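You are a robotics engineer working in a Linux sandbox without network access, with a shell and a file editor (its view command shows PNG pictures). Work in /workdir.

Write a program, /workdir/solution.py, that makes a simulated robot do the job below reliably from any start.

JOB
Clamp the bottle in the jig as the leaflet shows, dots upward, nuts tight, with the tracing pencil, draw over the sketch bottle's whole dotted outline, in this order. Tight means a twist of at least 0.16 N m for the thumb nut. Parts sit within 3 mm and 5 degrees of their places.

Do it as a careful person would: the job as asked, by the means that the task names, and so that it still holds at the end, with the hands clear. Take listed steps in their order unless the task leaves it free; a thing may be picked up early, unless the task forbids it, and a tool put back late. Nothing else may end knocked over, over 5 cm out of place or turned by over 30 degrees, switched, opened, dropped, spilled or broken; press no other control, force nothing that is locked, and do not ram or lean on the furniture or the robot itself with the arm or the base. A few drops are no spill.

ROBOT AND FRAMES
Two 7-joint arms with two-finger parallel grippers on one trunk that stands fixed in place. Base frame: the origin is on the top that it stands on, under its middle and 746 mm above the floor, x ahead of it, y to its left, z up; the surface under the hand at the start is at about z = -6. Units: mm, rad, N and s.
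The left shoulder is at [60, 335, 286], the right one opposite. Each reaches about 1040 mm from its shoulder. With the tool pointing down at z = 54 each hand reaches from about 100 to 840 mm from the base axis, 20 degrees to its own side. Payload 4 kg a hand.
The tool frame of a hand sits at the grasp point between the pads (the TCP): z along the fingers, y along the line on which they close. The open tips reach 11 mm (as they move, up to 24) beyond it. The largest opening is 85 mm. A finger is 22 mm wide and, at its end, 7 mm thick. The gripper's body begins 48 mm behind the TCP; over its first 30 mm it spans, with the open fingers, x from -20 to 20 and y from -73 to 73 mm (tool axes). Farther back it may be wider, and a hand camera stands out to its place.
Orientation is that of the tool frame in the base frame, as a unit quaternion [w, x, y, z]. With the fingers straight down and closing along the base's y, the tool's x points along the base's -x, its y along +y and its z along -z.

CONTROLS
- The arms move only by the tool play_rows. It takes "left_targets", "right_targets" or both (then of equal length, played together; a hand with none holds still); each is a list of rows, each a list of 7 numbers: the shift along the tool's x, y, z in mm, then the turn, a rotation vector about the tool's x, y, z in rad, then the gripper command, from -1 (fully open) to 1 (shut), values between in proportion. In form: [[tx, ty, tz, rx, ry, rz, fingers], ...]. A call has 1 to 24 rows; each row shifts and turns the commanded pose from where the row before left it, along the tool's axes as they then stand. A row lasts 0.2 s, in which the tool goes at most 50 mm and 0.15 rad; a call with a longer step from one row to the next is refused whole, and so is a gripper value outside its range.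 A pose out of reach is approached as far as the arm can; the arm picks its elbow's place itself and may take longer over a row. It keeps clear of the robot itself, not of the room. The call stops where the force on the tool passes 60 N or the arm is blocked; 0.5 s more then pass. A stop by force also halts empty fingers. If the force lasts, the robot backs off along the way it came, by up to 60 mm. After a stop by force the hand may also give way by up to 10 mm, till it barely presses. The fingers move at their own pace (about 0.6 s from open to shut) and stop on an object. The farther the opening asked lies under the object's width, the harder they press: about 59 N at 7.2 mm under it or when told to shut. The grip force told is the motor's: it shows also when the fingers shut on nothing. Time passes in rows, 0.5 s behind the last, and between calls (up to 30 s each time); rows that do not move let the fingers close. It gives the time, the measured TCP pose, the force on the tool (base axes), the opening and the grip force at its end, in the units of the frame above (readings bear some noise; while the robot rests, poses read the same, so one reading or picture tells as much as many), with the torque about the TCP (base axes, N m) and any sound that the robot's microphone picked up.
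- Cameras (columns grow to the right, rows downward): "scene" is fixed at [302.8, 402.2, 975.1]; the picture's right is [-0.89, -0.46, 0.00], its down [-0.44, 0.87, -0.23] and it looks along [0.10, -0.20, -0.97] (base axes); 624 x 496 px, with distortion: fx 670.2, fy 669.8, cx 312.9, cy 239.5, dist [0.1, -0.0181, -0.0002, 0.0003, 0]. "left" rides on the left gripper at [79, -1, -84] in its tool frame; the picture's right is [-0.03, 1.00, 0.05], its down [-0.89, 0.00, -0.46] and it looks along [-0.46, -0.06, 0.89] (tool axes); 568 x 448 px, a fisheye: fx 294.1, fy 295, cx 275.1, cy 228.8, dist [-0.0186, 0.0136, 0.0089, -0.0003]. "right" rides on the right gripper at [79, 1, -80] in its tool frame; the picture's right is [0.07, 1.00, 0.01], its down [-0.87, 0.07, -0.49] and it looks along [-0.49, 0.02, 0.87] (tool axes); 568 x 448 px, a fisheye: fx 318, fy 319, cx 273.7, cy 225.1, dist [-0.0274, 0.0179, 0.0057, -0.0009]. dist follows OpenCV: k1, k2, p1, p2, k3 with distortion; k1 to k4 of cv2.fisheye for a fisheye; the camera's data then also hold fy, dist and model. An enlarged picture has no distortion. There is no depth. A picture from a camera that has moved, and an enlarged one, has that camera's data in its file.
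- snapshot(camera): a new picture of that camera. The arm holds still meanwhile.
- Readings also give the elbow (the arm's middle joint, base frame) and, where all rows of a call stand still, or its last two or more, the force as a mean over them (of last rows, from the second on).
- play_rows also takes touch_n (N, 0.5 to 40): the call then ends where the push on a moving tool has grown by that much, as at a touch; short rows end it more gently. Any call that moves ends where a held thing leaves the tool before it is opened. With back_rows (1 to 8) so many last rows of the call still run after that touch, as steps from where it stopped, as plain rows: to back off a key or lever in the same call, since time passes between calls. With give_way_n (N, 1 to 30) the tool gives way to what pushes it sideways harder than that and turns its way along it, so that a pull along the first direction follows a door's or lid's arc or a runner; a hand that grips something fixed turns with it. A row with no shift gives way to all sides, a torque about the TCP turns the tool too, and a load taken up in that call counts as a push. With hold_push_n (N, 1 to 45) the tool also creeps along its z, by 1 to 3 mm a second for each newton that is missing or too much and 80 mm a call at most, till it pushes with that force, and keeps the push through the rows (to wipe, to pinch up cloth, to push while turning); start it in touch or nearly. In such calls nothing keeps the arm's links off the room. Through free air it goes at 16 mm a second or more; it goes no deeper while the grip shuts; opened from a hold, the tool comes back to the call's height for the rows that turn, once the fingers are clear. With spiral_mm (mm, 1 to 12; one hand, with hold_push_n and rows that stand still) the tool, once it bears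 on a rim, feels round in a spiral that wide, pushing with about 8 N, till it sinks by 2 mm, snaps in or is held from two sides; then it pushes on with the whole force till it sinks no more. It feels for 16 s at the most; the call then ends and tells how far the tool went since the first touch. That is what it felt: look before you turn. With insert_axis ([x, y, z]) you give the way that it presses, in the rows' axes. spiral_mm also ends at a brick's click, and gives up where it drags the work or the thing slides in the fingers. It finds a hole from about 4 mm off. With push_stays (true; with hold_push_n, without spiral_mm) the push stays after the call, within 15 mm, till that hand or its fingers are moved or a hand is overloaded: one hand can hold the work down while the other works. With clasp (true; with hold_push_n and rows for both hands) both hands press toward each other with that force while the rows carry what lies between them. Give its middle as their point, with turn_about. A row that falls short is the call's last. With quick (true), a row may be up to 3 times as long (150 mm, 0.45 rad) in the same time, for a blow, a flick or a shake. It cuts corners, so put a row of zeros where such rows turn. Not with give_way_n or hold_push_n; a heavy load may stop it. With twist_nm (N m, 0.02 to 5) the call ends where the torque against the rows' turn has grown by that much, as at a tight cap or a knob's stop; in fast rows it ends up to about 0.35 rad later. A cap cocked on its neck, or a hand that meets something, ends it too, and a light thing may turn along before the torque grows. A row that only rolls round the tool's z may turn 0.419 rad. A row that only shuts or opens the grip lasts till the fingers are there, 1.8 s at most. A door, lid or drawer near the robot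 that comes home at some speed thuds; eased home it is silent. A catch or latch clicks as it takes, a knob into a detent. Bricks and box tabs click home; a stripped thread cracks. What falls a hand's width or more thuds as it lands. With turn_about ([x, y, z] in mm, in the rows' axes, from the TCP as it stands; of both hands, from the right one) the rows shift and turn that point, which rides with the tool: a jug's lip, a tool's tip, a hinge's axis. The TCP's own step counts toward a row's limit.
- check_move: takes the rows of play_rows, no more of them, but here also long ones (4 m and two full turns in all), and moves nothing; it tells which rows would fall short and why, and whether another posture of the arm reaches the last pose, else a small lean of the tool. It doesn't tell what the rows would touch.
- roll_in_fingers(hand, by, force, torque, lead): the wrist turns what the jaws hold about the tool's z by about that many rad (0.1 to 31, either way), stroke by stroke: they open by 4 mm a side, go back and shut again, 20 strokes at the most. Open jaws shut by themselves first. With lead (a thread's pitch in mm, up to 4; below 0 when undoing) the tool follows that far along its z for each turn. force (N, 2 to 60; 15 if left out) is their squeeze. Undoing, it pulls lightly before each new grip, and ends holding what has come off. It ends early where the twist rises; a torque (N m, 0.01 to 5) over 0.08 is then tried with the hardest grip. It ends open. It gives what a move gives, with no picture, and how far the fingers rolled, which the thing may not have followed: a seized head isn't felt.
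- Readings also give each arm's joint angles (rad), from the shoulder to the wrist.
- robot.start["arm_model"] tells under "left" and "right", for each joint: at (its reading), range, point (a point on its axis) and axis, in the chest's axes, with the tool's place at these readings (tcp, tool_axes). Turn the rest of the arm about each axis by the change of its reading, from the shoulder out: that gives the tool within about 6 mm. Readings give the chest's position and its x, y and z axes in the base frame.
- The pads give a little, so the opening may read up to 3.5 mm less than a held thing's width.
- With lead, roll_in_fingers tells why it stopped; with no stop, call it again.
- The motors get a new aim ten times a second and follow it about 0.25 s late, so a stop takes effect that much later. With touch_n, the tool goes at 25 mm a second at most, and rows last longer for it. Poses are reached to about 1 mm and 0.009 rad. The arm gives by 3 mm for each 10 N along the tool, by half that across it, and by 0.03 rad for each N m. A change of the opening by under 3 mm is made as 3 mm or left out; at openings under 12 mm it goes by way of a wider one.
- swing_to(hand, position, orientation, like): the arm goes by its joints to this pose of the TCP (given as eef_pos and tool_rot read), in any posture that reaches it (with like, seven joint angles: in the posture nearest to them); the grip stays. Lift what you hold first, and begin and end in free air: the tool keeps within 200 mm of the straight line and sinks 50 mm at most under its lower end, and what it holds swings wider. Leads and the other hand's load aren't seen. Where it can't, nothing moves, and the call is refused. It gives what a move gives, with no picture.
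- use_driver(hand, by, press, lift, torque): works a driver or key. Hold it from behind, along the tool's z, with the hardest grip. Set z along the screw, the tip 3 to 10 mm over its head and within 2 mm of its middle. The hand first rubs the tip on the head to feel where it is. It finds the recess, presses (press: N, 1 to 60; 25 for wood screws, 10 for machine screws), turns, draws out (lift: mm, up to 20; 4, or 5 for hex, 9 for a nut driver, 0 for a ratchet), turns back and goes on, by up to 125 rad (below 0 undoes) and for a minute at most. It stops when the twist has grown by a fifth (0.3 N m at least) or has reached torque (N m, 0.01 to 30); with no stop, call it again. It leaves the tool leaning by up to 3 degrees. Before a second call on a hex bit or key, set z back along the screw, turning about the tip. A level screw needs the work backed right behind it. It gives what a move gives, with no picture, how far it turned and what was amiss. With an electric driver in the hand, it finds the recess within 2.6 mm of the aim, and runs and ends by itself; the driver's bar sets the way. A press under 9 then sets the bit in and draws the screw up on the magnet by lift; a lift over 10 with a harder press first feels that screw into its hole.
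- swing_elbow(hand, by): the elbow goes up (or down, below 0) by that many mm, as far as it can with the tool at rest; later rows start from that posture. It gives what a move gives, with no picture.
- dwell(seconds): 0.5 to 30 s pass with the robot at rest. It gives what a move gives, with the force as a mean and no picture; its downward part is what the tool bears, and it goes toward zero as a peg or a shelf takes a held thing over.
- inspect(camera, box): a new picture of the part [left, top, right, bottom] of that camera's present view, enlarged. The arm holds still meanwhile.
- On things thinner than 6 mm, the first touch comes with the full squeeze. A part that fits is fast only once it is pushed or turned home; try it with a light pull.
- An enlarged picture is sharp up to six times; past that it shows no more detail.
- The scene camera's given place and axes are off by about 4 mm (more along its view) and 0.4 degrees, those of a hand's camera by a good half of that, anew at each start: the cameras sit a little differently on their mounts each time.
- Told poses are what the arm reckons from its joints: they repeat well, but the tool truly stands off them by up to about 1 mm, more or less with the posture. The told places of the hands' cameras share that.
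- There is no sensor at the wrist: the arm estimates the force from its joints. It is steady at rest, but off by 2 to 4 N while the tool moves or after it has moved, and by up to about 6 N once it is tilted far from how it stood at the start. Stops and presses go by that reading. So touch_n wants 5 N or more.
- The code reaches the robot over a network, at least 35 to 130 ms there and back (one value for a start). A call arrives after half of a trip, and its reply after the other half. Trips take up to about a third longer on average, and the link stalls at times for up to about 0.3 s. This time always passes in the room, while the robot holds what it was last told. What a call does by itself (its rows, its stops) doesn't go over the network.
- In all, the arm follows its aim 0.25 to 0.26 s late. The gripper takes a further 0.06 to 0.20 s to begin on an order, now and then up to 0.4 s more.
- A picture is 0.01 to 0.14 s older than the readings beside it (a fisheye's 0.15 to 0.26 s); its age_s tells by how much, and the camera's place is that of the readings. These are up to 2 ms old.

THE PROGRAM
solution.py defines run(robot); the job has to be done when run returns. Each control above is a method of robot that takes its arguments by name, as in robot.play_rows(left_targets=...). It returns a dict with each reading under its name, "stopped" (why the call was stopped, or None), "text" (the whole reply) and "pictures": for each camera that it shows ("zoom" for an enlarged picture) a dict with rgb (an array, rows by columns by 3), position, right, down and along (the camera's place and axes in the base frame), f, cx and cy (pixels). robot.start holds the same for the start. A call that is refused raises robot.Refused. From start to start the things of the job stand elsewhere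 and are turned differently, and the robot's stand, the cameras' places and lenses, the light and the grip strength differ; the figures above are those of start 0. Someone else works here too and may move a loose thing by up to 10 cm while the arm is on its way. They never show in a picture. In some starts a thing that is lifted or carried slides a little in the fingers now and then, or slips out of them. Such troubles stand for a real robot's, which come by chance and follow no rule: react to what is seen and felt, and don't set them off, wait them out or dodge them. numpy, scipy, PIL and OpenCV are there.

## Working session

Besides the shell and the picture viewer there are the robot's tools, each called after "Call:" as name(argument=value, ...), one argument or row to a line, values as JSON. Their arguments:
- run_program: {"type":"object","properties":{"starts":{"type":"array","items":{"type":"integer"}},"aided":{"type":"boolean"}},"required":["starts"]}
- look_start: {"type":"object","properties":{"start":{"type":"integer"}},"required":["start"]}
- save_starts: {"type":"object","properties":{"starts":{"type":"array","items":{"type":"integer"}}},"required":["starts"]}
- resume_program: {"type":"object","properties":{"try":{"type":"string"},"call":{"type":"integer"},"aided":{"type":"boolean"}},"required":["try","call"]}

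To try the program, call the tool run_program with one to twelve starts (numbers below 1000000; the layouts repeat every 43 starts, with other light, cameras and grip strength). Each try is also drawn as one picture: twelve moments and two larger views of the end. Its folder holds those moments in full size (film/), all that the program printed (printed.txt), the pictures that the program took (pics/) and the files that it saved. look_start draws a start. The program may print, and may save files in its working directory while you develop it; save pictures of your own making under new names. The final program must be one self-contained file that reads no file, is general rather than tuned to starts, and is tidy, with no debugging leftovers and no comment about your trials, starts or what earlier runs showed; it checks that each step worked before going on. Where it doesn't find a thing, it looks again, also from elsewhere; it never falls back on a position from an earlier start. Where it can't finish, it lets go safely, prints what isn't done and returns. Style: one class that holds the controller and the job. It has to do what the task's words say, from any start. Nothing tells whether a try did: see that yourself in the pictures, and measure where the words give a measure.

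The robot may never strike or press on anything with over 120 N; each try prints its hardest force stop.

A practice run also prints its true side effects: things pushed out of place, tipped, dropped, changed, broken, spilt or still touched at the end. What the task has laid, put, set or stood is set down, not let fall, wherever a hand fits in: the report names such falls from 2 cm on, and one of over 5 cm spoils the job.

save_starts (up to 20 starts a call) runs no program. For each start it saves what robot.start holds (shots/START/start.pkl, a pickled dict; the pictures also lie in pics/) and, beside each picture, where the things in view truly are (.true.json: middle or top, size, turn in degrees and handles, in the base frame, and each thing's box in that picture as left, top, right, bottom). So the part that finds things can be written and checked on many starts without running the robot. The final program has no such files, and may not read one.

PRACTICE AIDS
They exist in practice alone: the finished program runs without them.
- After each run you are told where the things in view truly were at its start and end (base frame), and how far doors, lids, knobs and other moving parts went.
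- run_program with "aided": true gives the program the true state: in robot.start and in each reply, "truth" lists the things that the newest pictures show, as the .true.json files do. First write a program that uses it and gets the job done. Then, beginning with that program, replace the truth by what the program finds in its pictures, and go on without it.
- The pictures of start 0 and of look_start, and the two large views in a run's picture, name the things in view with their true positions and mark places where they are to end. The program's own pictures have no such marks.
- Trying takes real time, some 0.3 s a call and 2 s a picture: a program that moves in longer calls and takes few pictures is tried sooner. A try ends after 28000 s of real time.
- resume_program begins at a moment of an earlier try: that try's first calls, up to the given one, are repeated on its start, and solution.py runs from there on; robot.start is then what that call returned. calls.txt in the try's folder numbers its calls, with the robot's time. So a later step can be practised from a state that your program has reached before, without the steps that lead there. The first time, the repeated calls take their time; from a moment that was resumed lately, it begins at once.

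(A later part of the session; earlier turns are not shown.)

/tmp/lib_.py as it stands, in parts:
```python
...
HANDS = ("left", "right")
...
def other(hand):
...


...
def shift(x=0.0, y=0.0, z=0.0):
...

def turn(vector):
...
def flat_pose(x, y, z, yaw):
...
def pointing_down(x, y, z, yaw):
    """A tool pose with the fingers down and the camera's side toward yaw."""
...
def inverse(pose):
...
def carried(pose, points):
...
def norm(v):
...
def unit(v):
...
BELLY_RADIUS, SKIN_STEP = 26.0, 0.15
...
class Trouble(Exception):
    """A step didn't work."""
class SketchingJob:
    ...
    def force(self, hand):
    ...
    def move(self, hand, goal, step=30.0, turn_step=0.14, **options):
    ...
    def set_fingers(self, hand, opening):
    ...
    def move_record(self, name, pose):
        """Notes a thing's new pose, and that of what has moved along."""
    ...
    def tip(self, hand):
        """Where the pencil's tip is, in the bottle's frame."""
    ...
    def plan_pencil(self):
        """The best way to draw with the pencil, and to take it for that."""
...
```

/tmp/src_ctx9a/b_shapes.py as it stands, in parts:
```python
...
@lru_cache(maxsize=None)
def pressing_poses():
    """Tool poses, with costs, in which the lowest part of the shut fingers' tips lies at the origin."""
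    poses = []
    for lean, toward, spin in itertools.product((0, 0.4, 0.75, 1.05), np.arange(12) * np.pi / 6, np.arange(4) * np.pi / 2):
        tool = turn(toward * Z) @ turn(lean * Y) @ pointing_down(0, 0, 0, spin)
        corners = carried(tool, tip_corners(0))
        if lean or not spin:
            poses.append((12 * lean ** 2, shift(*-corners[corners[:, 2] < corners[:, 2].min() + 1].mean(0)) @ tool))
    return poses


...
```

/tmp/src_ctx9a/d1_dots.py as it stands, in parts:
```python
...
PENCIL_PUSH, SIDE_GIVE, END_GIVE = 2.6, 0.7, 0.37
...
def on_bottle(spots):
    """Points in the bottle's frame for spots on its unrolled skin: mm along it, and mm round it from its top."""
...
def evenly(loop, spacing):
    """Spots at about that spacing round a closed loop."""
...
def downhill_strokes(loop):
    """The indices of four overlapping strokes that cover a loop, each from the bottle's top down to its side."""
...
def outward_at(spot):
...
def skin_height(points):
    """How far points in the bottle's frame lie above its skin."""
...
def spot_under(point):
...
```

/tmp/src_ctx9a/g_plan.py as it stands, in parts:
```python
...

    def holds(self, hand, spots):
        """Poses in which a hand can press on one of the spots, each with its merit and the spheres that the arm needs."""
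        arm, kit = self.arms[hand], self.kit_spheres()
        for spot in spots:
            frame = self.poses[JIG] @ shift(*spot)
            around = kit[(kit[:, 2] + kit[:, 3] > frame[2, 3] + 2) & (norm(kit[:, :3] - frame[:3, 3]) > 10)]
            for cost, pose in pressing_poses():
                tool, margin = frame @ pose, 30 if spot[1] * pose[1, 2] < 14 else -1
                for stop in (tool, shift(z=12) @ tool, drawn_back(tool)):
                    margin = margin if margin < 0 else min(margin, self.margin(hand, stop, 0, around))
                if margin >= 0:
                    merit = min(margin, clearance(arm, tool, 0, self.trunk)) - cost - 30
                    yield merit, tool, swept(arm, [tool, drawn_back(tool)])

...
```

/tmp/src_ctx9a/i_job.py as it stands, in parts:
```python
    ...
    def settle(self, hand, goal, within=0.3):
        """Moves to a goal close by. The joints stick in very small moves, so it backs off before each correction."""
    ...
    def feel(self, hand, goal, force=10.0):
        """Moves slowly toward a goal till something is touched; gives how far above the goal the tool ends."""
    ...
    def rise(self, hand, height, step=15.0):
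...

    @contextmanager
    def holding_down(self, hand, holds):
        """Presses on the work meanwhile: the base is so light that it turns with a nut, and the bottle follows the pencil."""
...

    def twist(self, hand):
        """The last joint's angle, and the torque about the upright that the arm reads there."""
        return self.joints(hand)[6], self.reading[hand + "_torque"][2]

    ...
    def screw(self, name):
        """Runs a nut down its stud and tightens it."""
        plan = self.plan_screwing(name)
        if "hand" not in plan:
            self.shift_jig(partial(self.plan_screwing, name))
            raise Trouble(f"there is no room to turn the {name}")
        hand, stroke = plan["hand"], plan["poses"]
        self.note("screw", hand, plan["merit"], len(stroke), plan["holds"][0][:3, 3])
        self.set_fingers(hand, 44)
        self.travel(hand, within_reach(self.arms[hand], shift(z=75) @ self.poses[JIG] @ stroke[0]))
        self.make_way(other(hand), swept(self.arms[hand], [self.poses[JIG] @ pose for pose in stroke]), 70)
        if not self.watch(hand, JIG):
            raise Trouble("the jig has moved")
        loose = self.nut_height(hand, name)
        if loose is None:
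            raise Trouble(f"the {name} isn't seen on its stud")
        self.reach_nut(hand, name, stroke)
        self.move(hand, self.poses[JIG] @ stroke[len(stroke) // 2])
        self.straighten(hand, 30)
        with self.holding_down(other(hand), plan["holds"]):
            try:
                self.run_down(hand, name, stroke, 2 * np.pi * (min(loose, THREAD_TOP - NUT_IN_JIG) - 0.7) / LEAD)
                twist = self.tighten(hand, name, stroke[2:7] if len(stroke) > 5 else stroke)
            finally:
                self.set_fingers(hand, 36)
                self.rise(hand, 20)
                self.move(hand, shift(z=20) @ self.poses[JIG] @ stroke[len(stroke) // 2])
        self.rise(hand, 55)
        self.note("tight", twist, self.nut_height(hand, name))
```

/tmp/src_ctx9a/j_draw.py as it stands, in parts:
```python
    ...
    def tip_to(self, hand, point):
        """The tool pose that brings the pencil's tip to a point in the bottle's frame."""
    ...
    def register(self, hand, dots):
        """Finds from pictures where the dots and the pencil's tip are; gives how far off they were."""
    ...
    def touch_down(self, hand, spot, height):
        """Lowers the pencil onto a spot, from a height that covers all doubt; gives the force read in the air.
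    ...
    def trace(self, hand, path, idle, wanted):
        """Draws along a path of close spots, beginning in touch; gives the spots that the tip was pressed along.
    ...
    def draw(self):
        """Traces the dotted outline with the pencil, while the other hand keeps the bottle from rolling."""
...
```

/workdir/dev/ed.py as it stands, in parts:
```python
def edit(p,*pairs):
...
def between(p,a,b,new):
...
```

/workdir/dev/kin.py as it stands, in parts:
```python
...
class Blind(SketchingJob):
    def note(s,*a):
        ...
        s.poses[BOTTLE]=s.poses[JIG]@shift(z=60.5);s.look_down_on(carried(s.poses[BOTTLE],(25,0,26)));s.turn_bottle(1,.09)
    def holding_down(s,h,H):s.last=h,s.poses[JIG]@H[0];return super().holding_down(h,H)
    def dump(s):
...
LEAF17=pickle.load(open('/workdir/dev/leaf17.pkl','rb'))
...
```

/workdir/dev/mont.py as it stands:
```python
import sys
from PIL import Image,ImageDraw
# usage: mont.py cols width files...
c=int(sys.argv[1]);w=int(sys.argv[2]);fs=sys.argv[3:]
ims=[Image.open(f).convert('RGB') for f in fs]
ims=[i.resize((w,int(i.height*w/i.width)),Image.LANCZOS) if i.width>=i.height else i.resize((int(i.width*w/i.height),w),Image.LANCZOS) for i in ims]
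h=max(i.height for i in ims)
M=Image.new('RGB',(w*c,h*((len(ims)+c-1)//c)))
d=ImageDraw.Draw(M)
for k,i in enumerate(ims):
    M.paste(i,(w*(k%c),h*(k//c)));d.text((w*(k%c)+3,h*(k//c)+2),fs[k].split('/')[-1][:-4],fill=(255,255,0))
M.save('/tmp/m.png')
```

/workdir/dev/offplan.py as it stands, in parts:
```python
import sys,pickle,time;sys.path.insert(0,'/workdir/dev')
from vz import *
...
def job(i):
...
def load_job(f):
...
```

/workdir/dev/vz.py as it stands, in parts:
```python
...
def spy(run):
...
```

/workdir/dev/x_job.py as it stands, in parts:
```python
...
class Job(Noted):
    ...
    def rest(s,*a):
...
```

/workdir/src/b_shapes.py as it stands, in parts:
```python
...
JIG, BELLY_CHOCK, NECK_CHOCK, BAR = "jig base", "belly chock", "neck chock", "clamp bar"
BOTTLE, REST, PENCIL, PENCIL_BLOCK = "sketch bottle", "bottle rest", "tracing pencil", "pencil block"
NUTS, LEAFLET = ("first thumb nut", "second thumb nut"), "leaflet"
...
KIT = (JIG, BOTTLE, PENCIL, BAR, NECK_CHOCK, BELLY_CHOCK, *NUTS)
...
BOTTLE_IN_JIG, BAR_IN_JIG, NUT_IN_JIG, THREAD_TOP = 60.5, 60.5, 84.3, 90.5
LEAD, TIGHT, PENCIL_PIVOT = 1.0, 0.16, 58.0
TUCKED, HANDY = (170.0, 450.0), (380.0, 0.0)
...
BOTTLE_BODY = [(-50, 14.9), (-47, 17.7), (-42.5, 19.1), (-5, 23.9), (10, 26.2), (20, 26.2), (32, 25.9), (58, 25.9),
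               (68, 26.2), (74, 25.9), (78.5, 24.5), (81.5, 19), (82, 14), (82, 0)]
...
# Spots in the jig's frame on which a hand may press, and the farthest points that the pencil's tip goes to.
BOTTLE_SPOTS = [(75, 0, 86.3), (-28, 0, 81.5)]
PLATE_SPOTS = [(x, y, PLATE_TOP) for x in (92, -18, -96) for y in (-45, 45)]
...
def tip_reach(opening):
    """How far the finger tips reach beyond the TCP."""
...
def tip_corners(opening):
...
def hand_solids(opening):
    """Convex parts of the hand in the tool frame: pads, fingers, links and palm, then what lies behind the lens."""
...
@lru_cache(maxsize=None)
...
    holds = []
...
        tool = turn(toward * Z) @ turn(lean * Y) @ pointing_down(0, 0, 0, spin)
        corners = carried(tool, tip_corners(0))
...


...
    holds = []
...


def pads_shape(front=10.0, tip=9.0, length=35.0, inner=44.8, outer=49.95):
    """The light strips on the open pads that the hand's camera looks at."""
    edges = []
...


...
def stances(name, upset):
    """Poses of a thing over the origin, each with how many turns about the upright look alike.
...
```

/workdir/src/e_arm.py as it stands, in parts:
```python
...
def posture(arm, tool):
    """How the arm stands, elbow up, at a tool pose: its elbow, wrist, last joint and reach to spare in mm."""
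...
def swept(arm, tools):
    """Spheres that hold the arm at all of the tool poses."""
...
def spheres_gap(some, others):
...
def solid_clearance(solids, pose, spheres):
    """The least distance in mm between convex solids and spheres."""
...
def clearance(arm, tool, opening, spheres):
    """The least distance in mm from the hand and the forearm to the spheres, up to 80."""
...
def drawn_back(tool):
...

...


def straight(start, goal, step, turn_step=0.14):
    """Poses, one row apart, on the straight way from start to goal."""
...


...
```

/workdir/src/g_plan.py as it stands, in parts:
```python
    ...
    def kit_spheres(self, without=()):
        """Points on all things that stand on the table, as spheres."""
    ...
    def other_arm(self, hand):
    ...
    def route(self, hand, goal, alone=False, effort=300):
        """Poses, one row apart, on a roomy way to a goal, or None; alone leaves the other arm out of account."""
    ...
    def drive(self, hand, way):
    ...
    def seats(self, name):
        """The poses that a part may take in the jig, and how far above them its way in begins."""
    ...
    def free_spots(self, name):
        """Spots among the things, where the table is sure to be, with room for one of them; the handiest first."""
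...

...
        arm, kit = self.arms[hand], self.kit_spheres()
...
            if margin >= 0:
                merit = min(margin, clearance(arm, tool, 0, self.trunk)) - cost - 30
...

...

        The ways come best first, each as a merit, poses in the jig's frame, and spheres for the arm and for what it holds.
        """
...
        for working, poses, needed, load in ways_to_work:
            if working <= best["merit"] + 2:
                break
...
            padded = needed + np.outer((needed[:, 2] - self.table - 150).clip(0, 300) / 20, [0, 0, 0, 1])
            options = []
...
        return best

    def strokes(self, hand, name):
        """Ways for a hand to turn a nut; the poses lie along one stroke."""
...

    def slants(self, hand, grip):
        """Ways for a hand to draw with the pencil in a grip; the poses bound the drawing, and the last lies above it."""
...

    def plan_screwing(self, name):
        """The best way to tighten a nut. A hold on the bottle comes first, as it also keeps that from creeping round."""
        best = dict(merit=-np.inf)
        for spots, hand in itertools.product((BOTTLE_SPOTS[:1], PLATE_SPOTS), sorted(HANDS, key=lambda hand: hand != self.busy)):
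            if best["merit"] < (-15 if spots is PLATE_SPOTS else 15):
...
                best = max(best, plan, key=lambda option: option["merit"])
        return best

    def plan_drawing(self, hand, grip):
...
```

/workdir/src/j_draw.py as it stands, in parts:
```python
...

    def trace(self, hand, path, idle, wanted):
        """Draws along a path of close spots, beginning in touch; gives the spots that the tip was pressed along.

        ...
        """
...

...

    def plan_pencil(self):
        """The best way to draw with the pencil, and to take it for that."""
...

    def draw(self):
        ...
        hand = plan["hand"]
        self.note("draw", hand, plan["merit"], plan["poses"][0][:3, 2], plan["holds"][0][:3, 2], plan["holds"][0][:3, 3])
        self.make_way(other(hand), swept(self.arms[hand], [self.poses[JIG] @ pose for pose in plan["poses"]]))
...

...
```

```bash
cd /workdir/dev; pkill -f kin.py; cat > /tmp/e1.py <<'EOF'
import sys;sys.path.insert(0,'/workdir/dev')
from ed import *
between('src/b_shapes.py','def pressing_poses','def pads_shape','''def pressing_holds(spots):
    """Ways to press on the spots with shut fingers. A hold is a cost, a tool pose in the jig's frame and a width."""
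    holds = []
    for spot, lean, toward, spin in itertools.product(spots, (0, 0.4, 0.75, 1.05), np.arange(12) * np.pi / 6, np.arange(4) * np.pi / 2):
        tool = turn(toward * Z) @ turn(lean * Y) @ pointing_down(0, 0, 0, spin)
        corners = carried(tool, tip_corners(0))
        if (lean or not spin) and spot[1] * tool[1, 2] < 14:
            holds.append((12 * lean ** 2, shift(*spot - corners[corners[:, 2] < corners[:, 2].min() + 1].mean(0)) @ tool, 0))
    return holds


def gripping_holds():
    """Ways to grip the bottle at either end of its outline, with the pads flat on its facets."""
    holds = []
    for x, lean, facet, spin in itertools.product((72, 0, -15), np.arange(0.15, 1.3, 0.15), range(-3, 3), (0, np.pi)):
        roll = (facet + FACET_PHASE) * 2 * np.pi / FACETS
        tool = (shift(x, 0, BOTTLE_IN_JIG) @ turn(roll * X) @ turn(np.sign(x - 30) * lean * Y)
                @ pointing_down(0, 0, tip_reach(2 * BELLY_RADIUS) - 12, spin))
        holds.append((6 * lean ** 2 + 15 * roll ** 2, tool, 2 * np.interp(x, *np.transpose(BOTTLE_BODY))))
    return holds


''')
edit('src/b_shapes.py',('# Spots in the jig','FACETS, FACET_PHASE = 24, 0.34\n# Spots in the jig'))
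between('src/g_plan.py','    def holds(self','    def strokes(self','''    def usable_holds(self, hand, holds):
        """The holds that a hand can take, each as its merit, tool pose and width and the spheres that the arm needs."""
        arm, kit = self.arms[hand], self.kit_spheres()
        for cost, pose, width in holds:
            tool, margin = self.poses[JIG] @ pose, 30
            tips = carried(tool, tip_corners(width))
            around = kit[(kit[:, 2] + kit[:, 3] > tips[:, 2].min() + 2) & (cdist(kit[:, :3], tips).min(1) > 10 * (width == 0))]
            for stop in (tool, near_hold(tool, width), drawn_back(tool)):
                margin = margin if margin < 0 else min(margin, self.margin(hand, stop, width and width + 12, around))
            if margin >= 0:
                merit = min(margin, clearance(arm, tool, 0, self.trunk)) - cost - 30
                yield merit, tool, width, swept(arm, [tool, drawn_back(tool)])

    def plan_with_hold(self, hand, ways_to_work, holds):
        """The best way for a hand to work while the other one takes one of the holds, and that hand's poses for it.

        The ways come best first, each as a merit, poses in the jig's frame, and spheres for the arm and for what it holds.
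        """
        best, usable = dict(merit=-np.inf), None
        for working, poses, needed, load in ways_to_work:
            if working <= best["merit"] + 2:
                break
            usable = list(self.usable_holds(other(hand), holds)) if usable is None else usable
            padded = needed + np.outer((needed[:, 2] - self.table - 150).clip(0, 300) / 20, [0, 0, 0, 1])
            options = []
            for merit, tool, width, spheres in usable:
                room = spheres_gap(spheres, padded) if working + merit > best["merit"] - 10 else 0
                if room > 0 and solid_clearance(hand_solids(round(width)), tool, load) > 4:
                    options.append((min(merit, 2 * room - 30), inverse(self.poses[JIG]) @ tool, width))
            options.sort(key=lambda option: -option[0])
            if options and working + options[0][0] > best["merit"]:
                best = dict(merit=working + options[0][0], hand=hand, poses=poses, holds=options[:40])
        return best

''')
between('src/g_plan.py','    def plan_screwing',None,'''    def plan_screwing(self, name):
        """The best way to tighten a nut. A hold on the bottle comes first, as it also keeps that from creeping round."""
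        best = dict(merit=-np.inf)
        for spots, hand in itertools.product((BOTTLE_SPOTS[:1], PLATE_SPOTS), sorted(HANDS, key=lambda hand: hand != self.busy)):
            if best["merit"] < (-15 if spots is PLATE_SPOTS else 15):
                plan = self.plan_with_hold(hand, self.strokes(hand, name), pressing_holds(spots))
                best = max(best, plan, key=lambda option: option["merit"])
        return best

    def plan_drawing(self, hand, grip):
        return self.plan_with_hold(hand, self.slants(hand, grip), gripping_holds())
''')
edit('src/e_arm.py',('def straight(start','''def near_hold(tool, width):
    """The tool pose from which a hand feels its way into a hold."""
    return tool @ shift(z=-40) if width else shift(z=12) @ tool


def straight(start'''))
EOF
python3 /tmp/e1.py; grep -n "BELLY_RADIUS *=" ../src/*.py; cat > t_draw.py <<'EOF'
from offplan import *
from kin import LEAF17
def built(i):
    j=job(i)
    if LEAFLET not in j.poses:j.poses[LEAFLET]=LEAF17
    for n in KIT:
        if n not in j.poses:j.poses[n]=flat_pose(*j.free_spots(n)[-1],j.table,0)@stances(n,0)[0][0];j.move_record(n,j.poses[n])
    for n in(BELLY_CHOCK,NECK_CHOCK,BOTTLE,BAR,*NUTS):j.poses[n]=j.seats(n)[0][0];j.fitted.append(n)
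    return j
def one(i):
    t=time.time();j=built(i);p=j.plan_pencil()
    if 'holds' not in p:return f'{i} NONE {time.time()-t:.0f}s'
    m,T,w=p['holds'][0]
    return '%d %s%.0f x%.0f lean%.2f roll%.2f n%d pen%s %.0fs'%(i,p['hand'][0],p['merit'],T[0,3],np.arcsin(-T[0,2]),np.arcsin(T[2,1]),len(p['holds']),p['poses'][0][:2,2].round(2),time.time()-t)
if __name__=='__main__':
    from multiprocessing import Pool
    with Pool(2) as p:
        for s in p.imap(one,list(map(int,sys.argv[1:])) or range(43)):print(s,flush=True)
EOF
export OMP_NUM_THREADS=1; timeout 550 python3 t_draw.py | paste - -
```

```text
0 r5 x78 lean0.75 roll-0.09 n5 pen[0.17 0.13] 2s	1 r-4 x78 lean0.75 roll-0.61 n6 pen[ 0. -0.] 2s
2 r-10 x75 lean0.30 roll0.17 n1 pen[0.48 0.19] 2s	3 l-18 x77 lean0.60 roll0.43 n4 pen[ 0.29 -0.08] 2s
4 r2 x-4 lean-0.45 roll0.09 n3 pen[-0.48  0.  ] 2s	5 r-10 x76 lean0.45 roll0.43 n3 pen[ 0.25 -0.2 ] 2s
6 l13 x78 lean0.75 roll-0.09 n3 pen[0. 0.] 2s	7 NONE 2s
8 r-11 x-4 lean-0.45 roll-0.17 n4 pen[-0.48 -0.19] 2s	9 r12 x78 lean0.75 roll-0.09 n5 pen[0. 0.] 2s
10 l-42 x-4 lean-0.45 roll-0.17 n3 pen[-0.41  0.6 ] 2s	11 NONE 2s
12 r-4 x79 lean0.90 roll0.17 n6 pen[0.12 0.27] 2s	13 r3 x-4 lean-0.45 roll-0.17 n3 pen[-0.48  0.  ] 2s
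14 l13 x78 lean0.75 roll-0.09 n3 pen[0. 0.] 2s	15 l-15 x77 lean0.60 roll0.43 n6 pen[ 0.15 -0.2 ] 2s
16 l10 x77 lean0.60 roll-0.09 n3 pen[ 0.25 -0.  ] 2s	17 r-10 x77 lean0.60 roll-0.61 n2 pen[ 0.12 -0.07] 2s
18 l13 x78 lean0.75 roll-0.09 n5 pen[0. 0.] 2s	19 r-12 x77 lean0.60 roll-0.61 n1 pen[0.17 0.13] 1s
20 l4 x79 lean0.90 roll-0.09 n6 pen[ 0. -0.] 2s	21 l-0 x75 lean0.30 roll0.43 n2 pen[ 0.48 -0.  ] 2s
22 r13 x78 lean0.75 roll-0.09 n3 pen[0. 0.] 1s	23 l-9 x77 lean0.60 roll0.70 n4 pen[ 0.25 -0.  ] 2s
24 r3 x-4 lean-0.45 roll-0.17 n3 pen[-0.48  0.  ] 2s	25 r-6 x76 lean0.45 roll-0.09 n2 pen[0.25 0.2 ] 2s
26 l-15 x76 lean0.45 roll0.43 n5 pen[0.3  0.23] 2s	27 r3 x-4 lean-0.45 roll-0.17 n2 pen[-0.48  0.  ] 1s
28 r5 x78 lean0.75 roll-0.09 n8 pen[0.14 0.11] 2s	29 NONE 2s
30 r-2 x78 lean0.75 roll0.43 n1 pen[ 0. -0.] 1s	31 l-3 x77 lean0.60 roll0.43 n4 pen[ 0.  -0.2] 2s
32 r-3 x77 lean0.60 roll-0.09 n12 pen[ 0.25 -0.  ] 2s	33 r3 x-4 lean-0.45 roll-0.17 n2 pen[-0.48  0.  ] 2s
34 r-2 x-4 lean-0.45 roll-0.17 n5 pen[-0.48 -0.19] 2s	35 r1 x77 lean0.60 roll0.43 n2 pen[ 0.25 -0.  ] 2s
36 l7 x78 lean0.75 roll0.17 n3 pen[0. 0.] 2s	37 r12 x79 lean0.90 roll-0.09 n11 pen[ 0. -0.] 2s
38 r-8 x75 lean0.30 roll0.17 n1 pen[ 0.48 -0.  ] 2s	39 r10 x77 lean0.60 roll-0.09 n7 pen[ 0.25 -0.  ] 2s
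40 NONE 2s	41 l-19 x75 lean0.30 roll0.17 n1 pen[ 0.48 -0.  ] 3s
42 l-8 x75 lean0.30 roll0.43 n3 pen[ 0.6  -0.04] 2s	
```

```bash
cd /workdir/dev; export OMP_NUM_THREADS=1; cat spy.py | head -40; python3 - <<'EOF'
from offplan import *
import json
j=load_job('039_start275/trouble2.pkl')
L=[json.loads(l) for l in open('/workdir/runs/039_start275/spy.jsonl')]
print([l for l in L if l.get('n')==1040][0])
EOF
```

```text
import json,time,os,glob,numpy as np
class Spy:
    """dev-only proxy: logs every call, its reply and the picture file it made"""
    def __init__(s,robot):
        s._r=robot;s.start=robot.start;s.Refused=robot.Refused;s._f=open('spy.jsonl','w');s._n=0;s._t=time.time();s.truth=robot.start.get('truth')
        s._log('start',{},robot.start)
    def _log(s,name,kw,r):
        d={k:v for k,v in r.items() if k not in('pictures',)}
        if 'left_eef_pos' in d:d.pop('text',None)
        if r.get('truth'):s.truth=r['truth']
        if r.get('pictures'):
            fs=sorted(glob.glob('pics/*.png'),key=lambda f:int(f[5:].split('_')[0]))
            if fs:
                d['file']=fs[-1]
                for p in r['pictures'].values():p['file']=fs[-1]
        s._f.write(json.dumps({'n':s._n,'real':round(time.time()-s._t,1),'call':name,'kw':kw,'r':d},default=lambda o:o.tolist() if hasattr(o,'tolist') else str(o))+'\n');s._f.flush()
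    def note(s,*a):
        s._f.write(json.dumps({'n':s._n,'note':' '.join(str(x) for x in a)})+'\n');s._f.flush()
    def __getattr__(s,name):
        f=getattr(s._r,name)
        def g(**kw):
            s._n+=1
            try:r=f(**kw)
            except s._r.Refused as e:
                s._log(name,kw,{'refused':str(e)});raise
            s._log(name,kw,r);return r
        return g
{'n': 1040, 'real': 3470.2, 'call': 'play_rows', 'kw': {'right_targets': [[-0.0, 0.4, -0.1, -0.0, -0.0, -0.0, 1.0]]}, 'r': {'stopped': None, 'time': 1463.7, 'left_eef_pos': [173.7, 172.3, 92.6], 'left_tool_rot': [0.49, 0.823, -0.248, -0.144], 'left_wrist_force': [0.1, -0.8, 19.9], 'left_torque': [-0.09, -0.06, -0.03], 'left_opening': 0.0, 'left_finger_force': 62.3, 'left_joint angles': [-0.122, 0.897, 0.19, 2.435, -0.867, 1.054, 1.843], 'left_elbow': [385.9, 375.9, 548.0], 'right_eef_pos': [166.6, 58.9, 139.2], 'right_tool_rot': [-0.198, 0.909, 0.367, 0.024], 'right_wrist_force': [-5.9, -6.4, 6.5], 'right_torque': [-0.32, 0.52, 0.43], 'right_opening': 16.8, 'right_finger_force': 84.6, 'right_joint angles': [1.199, 0.314, 0.126, 2.241, -0.848, 0.415, 0.438], 'right_elbow': [113.1, -210.0, 686.0], "right joints allow a turn about the tool's z of": [3.84, -4.712], 'chest position': [0.2, 0.1, 285.8], 'chest axes': [[1.0, 0.0, 0.0001], [0.0, 1.0, 0.0001], [-0.0001, -0.0001, 1.0]]}}
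```

```bash
cd /workdir/dev; export OMP_NUM_THREADS=1; python3 - <<'EOF'
from offplan import *
import json
j=load_job('039_start275/trouble2.pkl')
L={l['n']:l['r'] for l in map(json.loads,open('/workdir/runs/039_start275/spy.jsonl')) if 'r' in l and 'left_eef_pos' in l['r']}
for n in(857,858,859,860,1021,1024,1027,1028,1029,1030,1033,1040,1090):
    j.reading=r=L[n];T=j.tool('right');a=j.arms['right']
    p=posture(a,T)
    print(n,T[:3,3],r['right_wrist_force'],r['right_torque'],'L',r['left_wrist_force'],'trunk %.0f arm %.0f kit %.0f'%(clearance(a,T,17,j.trunk),clearance(a,T,17,j.other_arm('right')),clearance(a,T,17,j.kit_spheres()[len(j.trunk):])),'elb',(p['elbow']-r['right_elbow']).round(),'wrist',p['wrist'].round(),'tip',j.tip('right').round(1))
EOF
python3 mont.py 2 600 ../runs/039_start275/pics/1158_zoom.png ../runs/039_start275/pics/1195_zoom.png
```

```text
857 [161.3  59.7 139.7] [-0.5, -0.7, -0.4] [0.15, -0.1, 0.09] L [-0.3, 0.3, 21.1] trunk 42 arm 45 kit 24 elb [ 5. -3.  0.] wrist [186. -61. 424.] tip [ 7.5 -2.  26.6]
858 [160.5  59.4 139.5] [0.6, 0.3, 0.8] [0.0, 0.0, 0.14] L [-0.1, 0.6, 20.4] trunk 42 arm 46 kit 24 elb [ 5. -2.  1.] wrist [185. -61. 424.] tip [ 7.2 -1.2 26.5]
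859 [160.7  59.1 139.3] [-0.2, -13.9, 24.3] [0.3, -0.1, 0.05] L [-0.5, 1.8, 21.9] trunk 42 arm 46 kit 24 elb [ 5. -2.  0.] wrist [185. -62. 423.] tip [ 6.9 -1.4 26.3]
860 [160.6  59.  139.3] [0.2, -2.3, 3.7] [0.13, -0.07, 0.08] L [-1.0, 0.3, 19.9] trunk 42 arm 46 kit 23 elb [ 5. -2.  1.] wrist [185. -62. 423.] tip [ 6.8 -1.3 26.3]
1021 [156.   58.5 138. ] [0.9, 1.0, 3.5] [-0.04, 0.29, 0.22] L [-0.9, -1.3, 19.6] trunk 42 arm 49 kit 23 elb [ 4. -2. -0.] wrist [181. -63. 422.] tip [ 6.2  3.4 25.4]
1024 [159.1  57.2 138.8] [-2.8, 0.0, 4.2] [-0.18, 0.4, 0.32] L [-0.7, -1.4, 19.5] trunk 42 arm 48 kit 21 elb [ 4. -3.  0.] wrist [187. -63. 423.] tip [ 4.8  0.9 25.9]
1027 [159.8  57.1 138.7] [-6.1, 1.2, 2.3] [-0.04, 0.61, 0.4] L [-0.5, -1.7, 19.5] trunk 42 arm 49 kit 21 elb [ 4. -2.  0.] wrist [191. -64. 422.] tip [ 4.9  0.9 25.9]
1028 [165.   57.  138.6] [-0.9, 0.3, 3.5] [-0.12, 0.08, 0.17] L [-0.5, -1.4, 19.7] trunk 42 arm 43 kit 22 elb [ 4. -3.  0.] wrist [190. -64. 422.] tip [ 5.1 -5.7 25.3]
1029 [165.6  57.9 139.2] [-3.3, -5.1, 7.6] [-0.35, 0.12, 0.21] L [-0.6, -1.4, 19.5] trunk 42 arm 43 kit 23 elb [ 5. -3. -0.] wrist [193. -61. 424.] tip [ 5.5 -5.8 25.6]
1030 [165.9  58.1 139.2] [-4.1, -4.9, 6.1] [-0.39, 0.19, 0.26] L [-0.5, -1.3, 19.7] trunk 42 arm 43 kit 23 elb [ 6. -3.  0.] wrist [194. -60. 424.] tip [ 5.6 -5.9 25.5]
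1033 [166.3  58.5 139.1] [-5.0, -7.9, 7.7] [-0.41, 0.39, 0.35] L [-0.2, -1.2, 19.7] trunk 42 arm 43 kit 23 elb [ 7. -4.  0.] wrist [197. -58. 425.] tip [ 5.6 -5.8 25.2]
1040 [166.6  58.9 139.2] [-5.9, -6.4, 6.5] [-0.32, 0.52, 0.43] L [0.1, -0.8, 19.9] trunk 42 arm 43 kit 23 elb [ 6. -4. -0.] wrist [198. -58. 424.] tip [ 6.2 -5.8 25.4]
1090 [167.7  59.6 139.1] [-7.0, -3.7, 6.5] [-0.1, 0.59, 0.38] L [0.3, -0.6, 20.0] trunk 42 arm 42 kit 23 elb [ 8. -4.  1.] wrist [199. -59. 423.] tip [ 7.4 -6.8 25.5]
```

View /tmp/m.png

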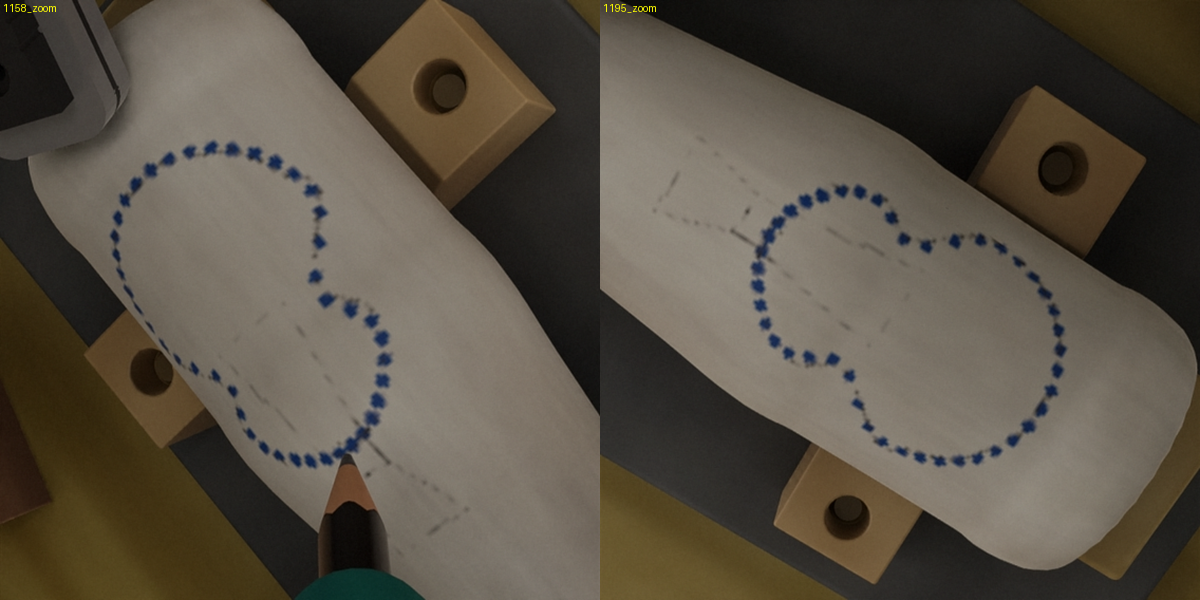

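```bash
cd /workdir/dev; export OMP_NUM_THREADS=1; cat > /tmp/e2.py <<'EOF'
import sys;sys.path.insert(0,'/workdir/dev')
from ed import *
between('src/i_job.py','    @contextmanager','    def twist(self','''    def press_on(self, hand, goal):
        """Feels for the work with shut fingers, and presses straight down on it; tells whether it was there."""
        idle = self.force(hand)
        if self.feel(hand, shift(z=-6) @ goal, 8) >= 10:
            return False
        for _ in range(4):
            lack = HOLDING_PUSH * Z + idle - self.force(hand)
            self.move(hand, shift(*-lack.clip(-12, 12) * [0.1, 0.1, 0.35]) @ self.aims[hand], 3, pressing=True)
        return (self.force(hand) - idle)[2] > HOLDING_PUSH / 2

    def grip_bottle(self, hand, goal, width):
        if self.move(hand, goal, 4, touch_n=10):
            return False
        self.settle(hand, goal)
        self.set_fingers(hand, 0)
        self.move(hand, shift(z=-1.5) @ self.aims[hand], pressing=True)
        return abs(self.opening(hand) - width) < 5

    @contextmanager
    def holding(self, hand, holds):
        """Holds the work meanwhile: the base is so light that it turns with a nut, and the bottle follows the pencil."""
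        for _, hold, width in holds:
            goal, opening = self.poses[JIG] @ hold, width and width + 12
            if abs(self.opening(hand) - opening) > 2:
                self.set_fingers(hand, opening)
            start, way = self.aims[hand], self.route(hand, drawn_back(goal), effort=60)
            if not way:
                continue
            self.drive(hand, way)
            try:
                self.move(hand, near_hold(goal, width), 10, touch_n=10)
                if self.grip_bottle(hand, goal, width) if width else self.press_on(hand, goal):
                    self.note("hold", self.force(hand), (self.tool(hand) - goal)[:3, 3], self.opening(hand))
                    yield
                    return
            finally:
                if width:
                    self.set_fingers(hand, opening)
                self.move(hand, near_hold(goal, width), 4)
                self.drive(hand, [*straight(self.aims[hand], way[-1], 15), *way[-2::-1], start])
        raise Trouble("the work can't be held still")

''')
edit('src/i_job.py',('self.holding_down(','self.holding('),('plan["holds"][0][:3, 3])','plan["holds"][0][1][:3, 3])'))
edit('src/j_draw.py',('self.holding_down(','self.holding('),('plan["holds"][0][:3, 2], plan["holds"][0][:3, 3])','plan["holds"][0][1][:3, 2], plan["holds"][0][1][:3, 3], plan["holds"][0][2])'))
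edit('src/b_shapes.py',('LEAD, TIGHT, PENCIL_PIVOT = 1.0, 0.16, 58.0','LEAD, TIGHT, HOLDING_PUSH, PENCIL_PIVOT = 1.0, 0.16, 22.0, 58.0'))
edit('src/g_plan.py',('''        return self.plan_with_hold(hand, self.slants(hand, grip), gripping_holds())
''','''        """The best way to draw. A grip on the bottle comes first, as it keeps that stiller than a press does."""
        presses = [(cost + 40, pose, width) for cost, pose, width in pressing_holds(BOTTLE_SPOTS)]
        return self.plan_with_hold(hand, self.slants(hand, grip), gripping_holds() + presses)
'''))
between('src/j_draw.py','    def trace(self','    def plan_pencil','''    def trace(self, hand, path, wanted):
        """Draws along a path of close spots till it ends or the tip sticks; gives the spots drawn along, and the rest.

        The arm is springy and the tip drags behind its aim, so each step pulls the tip toward a spot a little ahead.
        """
        bottle, idle = self.poses[BOTTLE], self.touch_down(hand, path[0], 2.0)
        axis = (inverse(bottle) @ self.aims[hand] @ self.held[hand][1])[:3, 2]
        give = SIDE_GIVE * np.eye(3) + (END_GIVE - SIDE_GIVE) * np.outer(axis, axis)
        push, drag, felt, left, drawn = 0.8 * wanted, 0.6 * wanted, [wanted], [np.inf] * 4, []
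        while True:
            tip = self.tip(hand)
            path = path[norm(path[:30] - spot_under(tip)).argmin():]
            left.append(len(path))
            if len(path) <= 9 or left[-5] - len(path) < 4:
                break
            outward = outward_at(path[8])
            goal = on_bottle(path[8]) + skin_height(tip) * outward
            onward = unit(goal - tip)
            stopped = self.move(hand, self.tip_to(hand, goal + give @ (drag * onward - push * outward)), 1.2, pressing=True)
            felt.append((self.force(hand) - idle) @ bottle[:3, :3] @ outward)
            if stopped or felt[-1] > 15 or norm(self.tip(hand) - on_bottle(path[8])) > 5:
                break
            if np.mean(felt[-2:]) > 1:
                drawn += list(np.linspace(spot_under(tip), spot_under(self.tip(hand)), 10))
            push = np.clip(push + 0.35 * np.clip(wanted - felt[-1], -3, 3), 0, 9)
            drag = np.clip(drag + 0.4 * (goal - self.tip(hand)) @ onward / SIDE_GIVE, 0, 6)
        self.note("trace", len(path), np.round(felt, 1))
        self.move(hand, self.tip_to(hand, self.tip(hand) + 5 * outward_at(path[0])))
        return drawn, path[5:]

    def draw_stroke(self, hand, path, wanted):
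        """Draws along a path, lifting the tip over whatever it sticks on; gives the spots drawn along."""
        spots = []
        for _ in range(6):
            drawn, path = self.trace(hand, path, wanted)
            spots += drawn
            if len(path) <= 9:
                return np.reshape(spots, (-1, 2))
        raise Trouble("the pencil doesn't follow the outline")

    def trace_outline(self, hand, dots):
        """Goes over the outline twice, once the bottle lies still, and again where a stroke may have missed it.

        On the bottle's sides the round tip bears with its inner flank, so the strokes are spread a little.
        """
        loop = evenly(dots, 0.25)
        blank = np.ones(len(loop), bool)
        self.register(hand, dots)
        self.touch_down(hand, loop[loop[:, 0].argmin()], 6)
        self.rise(hand, 16)
        for _ in range(6):
            if self.register(hand, dots) < 0.6:
                break
            self.rest(12)
        for count, stroke in enumerate(downhill_strokes(loop) * 5):
            if count < 8 or blank[stroke[10:-16]].any():
                spread = [1, 1.02 + 0.04 * (count // 4 % 2)]
                drawn = self.draw_stroke(hand, loop[stroke] * spread, PENCIL_PUSH + (count >= 8)) / spread
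                self.note("miss", np.percentile([0, *cdist(drawn, loop).min(1)], [50, 90, 100]))
                self.rise(hand, 12)
                if self.register(hand, dots) < 1.6:
                    blank &= cdist(loop, drawn).min(1, initial=np.inf) > 1.5
                self.note("blank", blank.sum())
        if blank.any():
            raise Trouble("a part of the outline isn't drawn over")

''')
edit('dev/kin.py',("def holding_down(s,h,H):s.last=h,s.poses[JIG]@H[0];return super().holding_down(h,H)","""def holding(s,h,H):s.last=h,s.poses[JIG]@H[0][1];return super().holding(h,H)
    def press_on(s,h,g):
        s.move(h,g)
        if 'trac' in s.step:s.info.append('PRESS')
        return True
    def grip_bottle(s,h,g,w):s.move(h,g);return True"""))
edit('dev/x_job.py',('>1750','>2300'))
EOF
python3 /tmp/e2.py; ./build.sh dev/x_job.py; cat ../src/d1_dots.py; python3 mont.py 2 500 ../runs/039_start275/pics/895_zoom.png $(ls -v ../runs/039_start283/skin*.png | head -1)
```

```text
# ---------------------------------------------------------------- the dotted outline

BELLY_RADIUS, SKIN_STEP = 26.0, 0.15
PENCIL_PUSH, SIDE_GIVE, END_GIVE = 2.6, 0.7, 0.37
SKIN_GRID = np.stack(np.meshgrid(np.arange(-25, 72, SKIN_STEP), np.arange(-32, 32, SKIN_STEP)), -1)


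def bottle_radius(x):
    return np.interp(x, *np.transpose(BOTTLE_BODY[:-2]))


def on_bottle(spots):
    """Points in the bottle's frame for spots on its unrolled skin: mm along it, and mm round it from its top."""
    along, angle = spots[..., 0], spots[..., 1] / BELLY_RADIUS
    return np.stack([along, bottle_radius(along) * np.sin(angle), bottle_radius(along) * np.cos(angle)], -1)


def unrolled(view, pose):
    """The bottle's upper side, unrolled over SKIN_GRID: its colours as shares of its own white."""
    image = sample(view["rgb"].astype(np.float32), project(view, carried(pose, on_bottle(SKIN_GRID))))
    image = cv2.GaussianBlur(image, (0, 0), 0.2 / SKIN_STEP) + 10
    return image / (cv2.medianBlur((image - 10).astype(np.uint8), int(3 / SKIN_STEP) * 2 + 1) + 10.0)


def blue_dots(skin):
    """The spots of the blue dots on an unrolled skin."""
    blue = cv2.GaussianBlur((skin[..., 2] - skin[..., 0]) * (skin[..., 0] < 0.8), (0, 0), 0.4 / SKIN_STEP)
    peaks = (blue == ndimage.maximum_filter(blue, int(2.4 / SKIN_STEP))) & (blue > max(0.06, 0.25 * blue.max()))
    return SKIN_GRID[peaks]


def closed_loop(spots):
    """The largest chain of spots, in the order of the shortest way round it."""
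    apart = norm(spots[:, None] - spots)
    labels = connected_components(apart < 7)[1]
    order, rest = [], list(np.flatnonzero(labels == np.bincount(labels).argmax()))
    while rest:
        order.append(rest.pop(apart[order[-1], rest].argmin() if order else 0))
    for _, (i, k) in itertools.product(range(5), itertools.combinations(range(len(order)), 2)):
        a, b, c, d = order[i - 1], order[i], order[k - 1], order[k]
        if apart[a, c] + apart[b, d] < apart[a, b] + apart[c, d] - 1e-6:
            order[i:k] = order[i:k][::-1]
    return spots[order]


def lead_tip(view, pencil):
    """The pixel of a held pencil's tip, found by the bare wood of its point before the white bottle; or None."""
    per_mm, (behind, tip) = view["f"] / gap(view["pose"], pencil)[0], project(view, carried(pencil, [5 * Z, 0 * Z]))
    half, across = int(8 * per_mm), unit(tip - behind)[::-1] * [1, -1]

    def cone(low, high, more):
        rings = np.vstack([circle(height * Z, 0.3 + 0.23 * height + more, 16)[:, :3] for height in (low, high)])
        corners = cv2.convexHull((project(view, carried(pencil, rings)) - tip + half).round().astype(np.int32))
        return cv2.fillConvexPoly(np.zeros((2 * half + 1,) * 2, np.float32), corners, 1)

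    def aside(image, middle):
        return (np.moveaxis(np.indices(image.shape)[::-1], 0, -1) - middle) @ across / per_mm

    image = tones(view, 0.12 * per_mm)
    redness = image[..., 0] - image[..., 2]
    redness = (redness - np.median(redness[image[..., 2] > np.median(image[..., 2])])).clip(0, 0.3)
    around = cone(0, 6, 2) * (1 - cone(2.5, 16, 0.1))
    wood, *sides = [cv2.filter2D(redness, -1, part / (part.sum() + 1e-6))
                    for part in (cone(3, 8, 0), around * (aside(around, half) < 0), around * (aside(around, half) > 0))]
    _, score, _, pixel = cv2.minMaxLoc((wood - np.maximum(*sides)) * (np.abs(aside(wood, tip)) < 2))
    return np.array(pixel, float) if score > 0.12 else None


def evenly(loop, spacing):
    """Spots at about that spacing round a closed loop."""
    loop = np.vstack([loop, loop[:1]])
    lengths = np.append(0, np.cumsum(norm(np.diff(loop, axis=0))))
    at = np.linspace(0, lengths[-1], int(lengths[-1] / spacing) + 1, endpoint=False)
    return np.column_stack([np.interp(at, lengths, part) for part in loop.T])


def downhill_strokes(loop):
    """The indices of four overlapping strokes that cover a loop, each from the bottle's top down to its side."""
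    near, far = [(sense * loop[:, 0] + np.abs(loop[:, 1])).argmin() for sense in (1, -1)]
    strokes = []
    for first, last in itertools.product((near, far), (loop[:, 1].argmin(), loop[:, 1].argmax())):
        length = (last - first + len(loop) // 2) % len(loop) - len(loop) // 2
        strokes.append((first + np.sign(length) * np.arange(-10, abs(length) + 17)) % len(loop))
    return strokes


def follow_dots(view, pose, dots):
    """The bottle's pose, close to the given one, that puts its known dots where a view shows them; or None."""
    per_mm, slack = view["f"] / gap(view["pose"], pose)[0], np.array([3, 3, 2, 0.05, 0.01, 0.03])

    def places(spots, twist):
        return project(view, carried(nudged(pose, pose, twist * slack), on_bottle(spots))) / per_mm

    twist = np.zeros(6)
    seen = places(blue_dots(unrolled(view, pose)), twist)
    shifts = seen[:, None] - places(dots, twist)
    pairs = np.argwhere(norm(shifts) < 12)
    agree = cdist(*[shifts[tuple(pairs.T)]] * 2) < 0.9
    if agree.sum(1).max(initial=0) < 12:
        return None
    which, known = pairs[agree[agree.sum(1).argmax()]].T
    for _ in range(3):
        twist = least_squares(lambda t: np.append((places(dots[known], t) - seen[which]) / 0.2, t), twist).x
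        which, known = np.nonzero(cdist(seen, places(dots, twist)) < 0.9)
    return nudged(pose, pose, twist * slack)


def outward_at(spot):
    return unit(on_bottle(spot) * [0, 1, 1])


def skin_height(points):
    """How far points in the bottle's frame lie above its skin."""
    return norm(points[..., 1:]) - bottle_radius(points[..., 0])


def spot_under(point):
    return np.array([point[0], BELLY_RADIUS * np.arctan2(point[1], point[2])])
```

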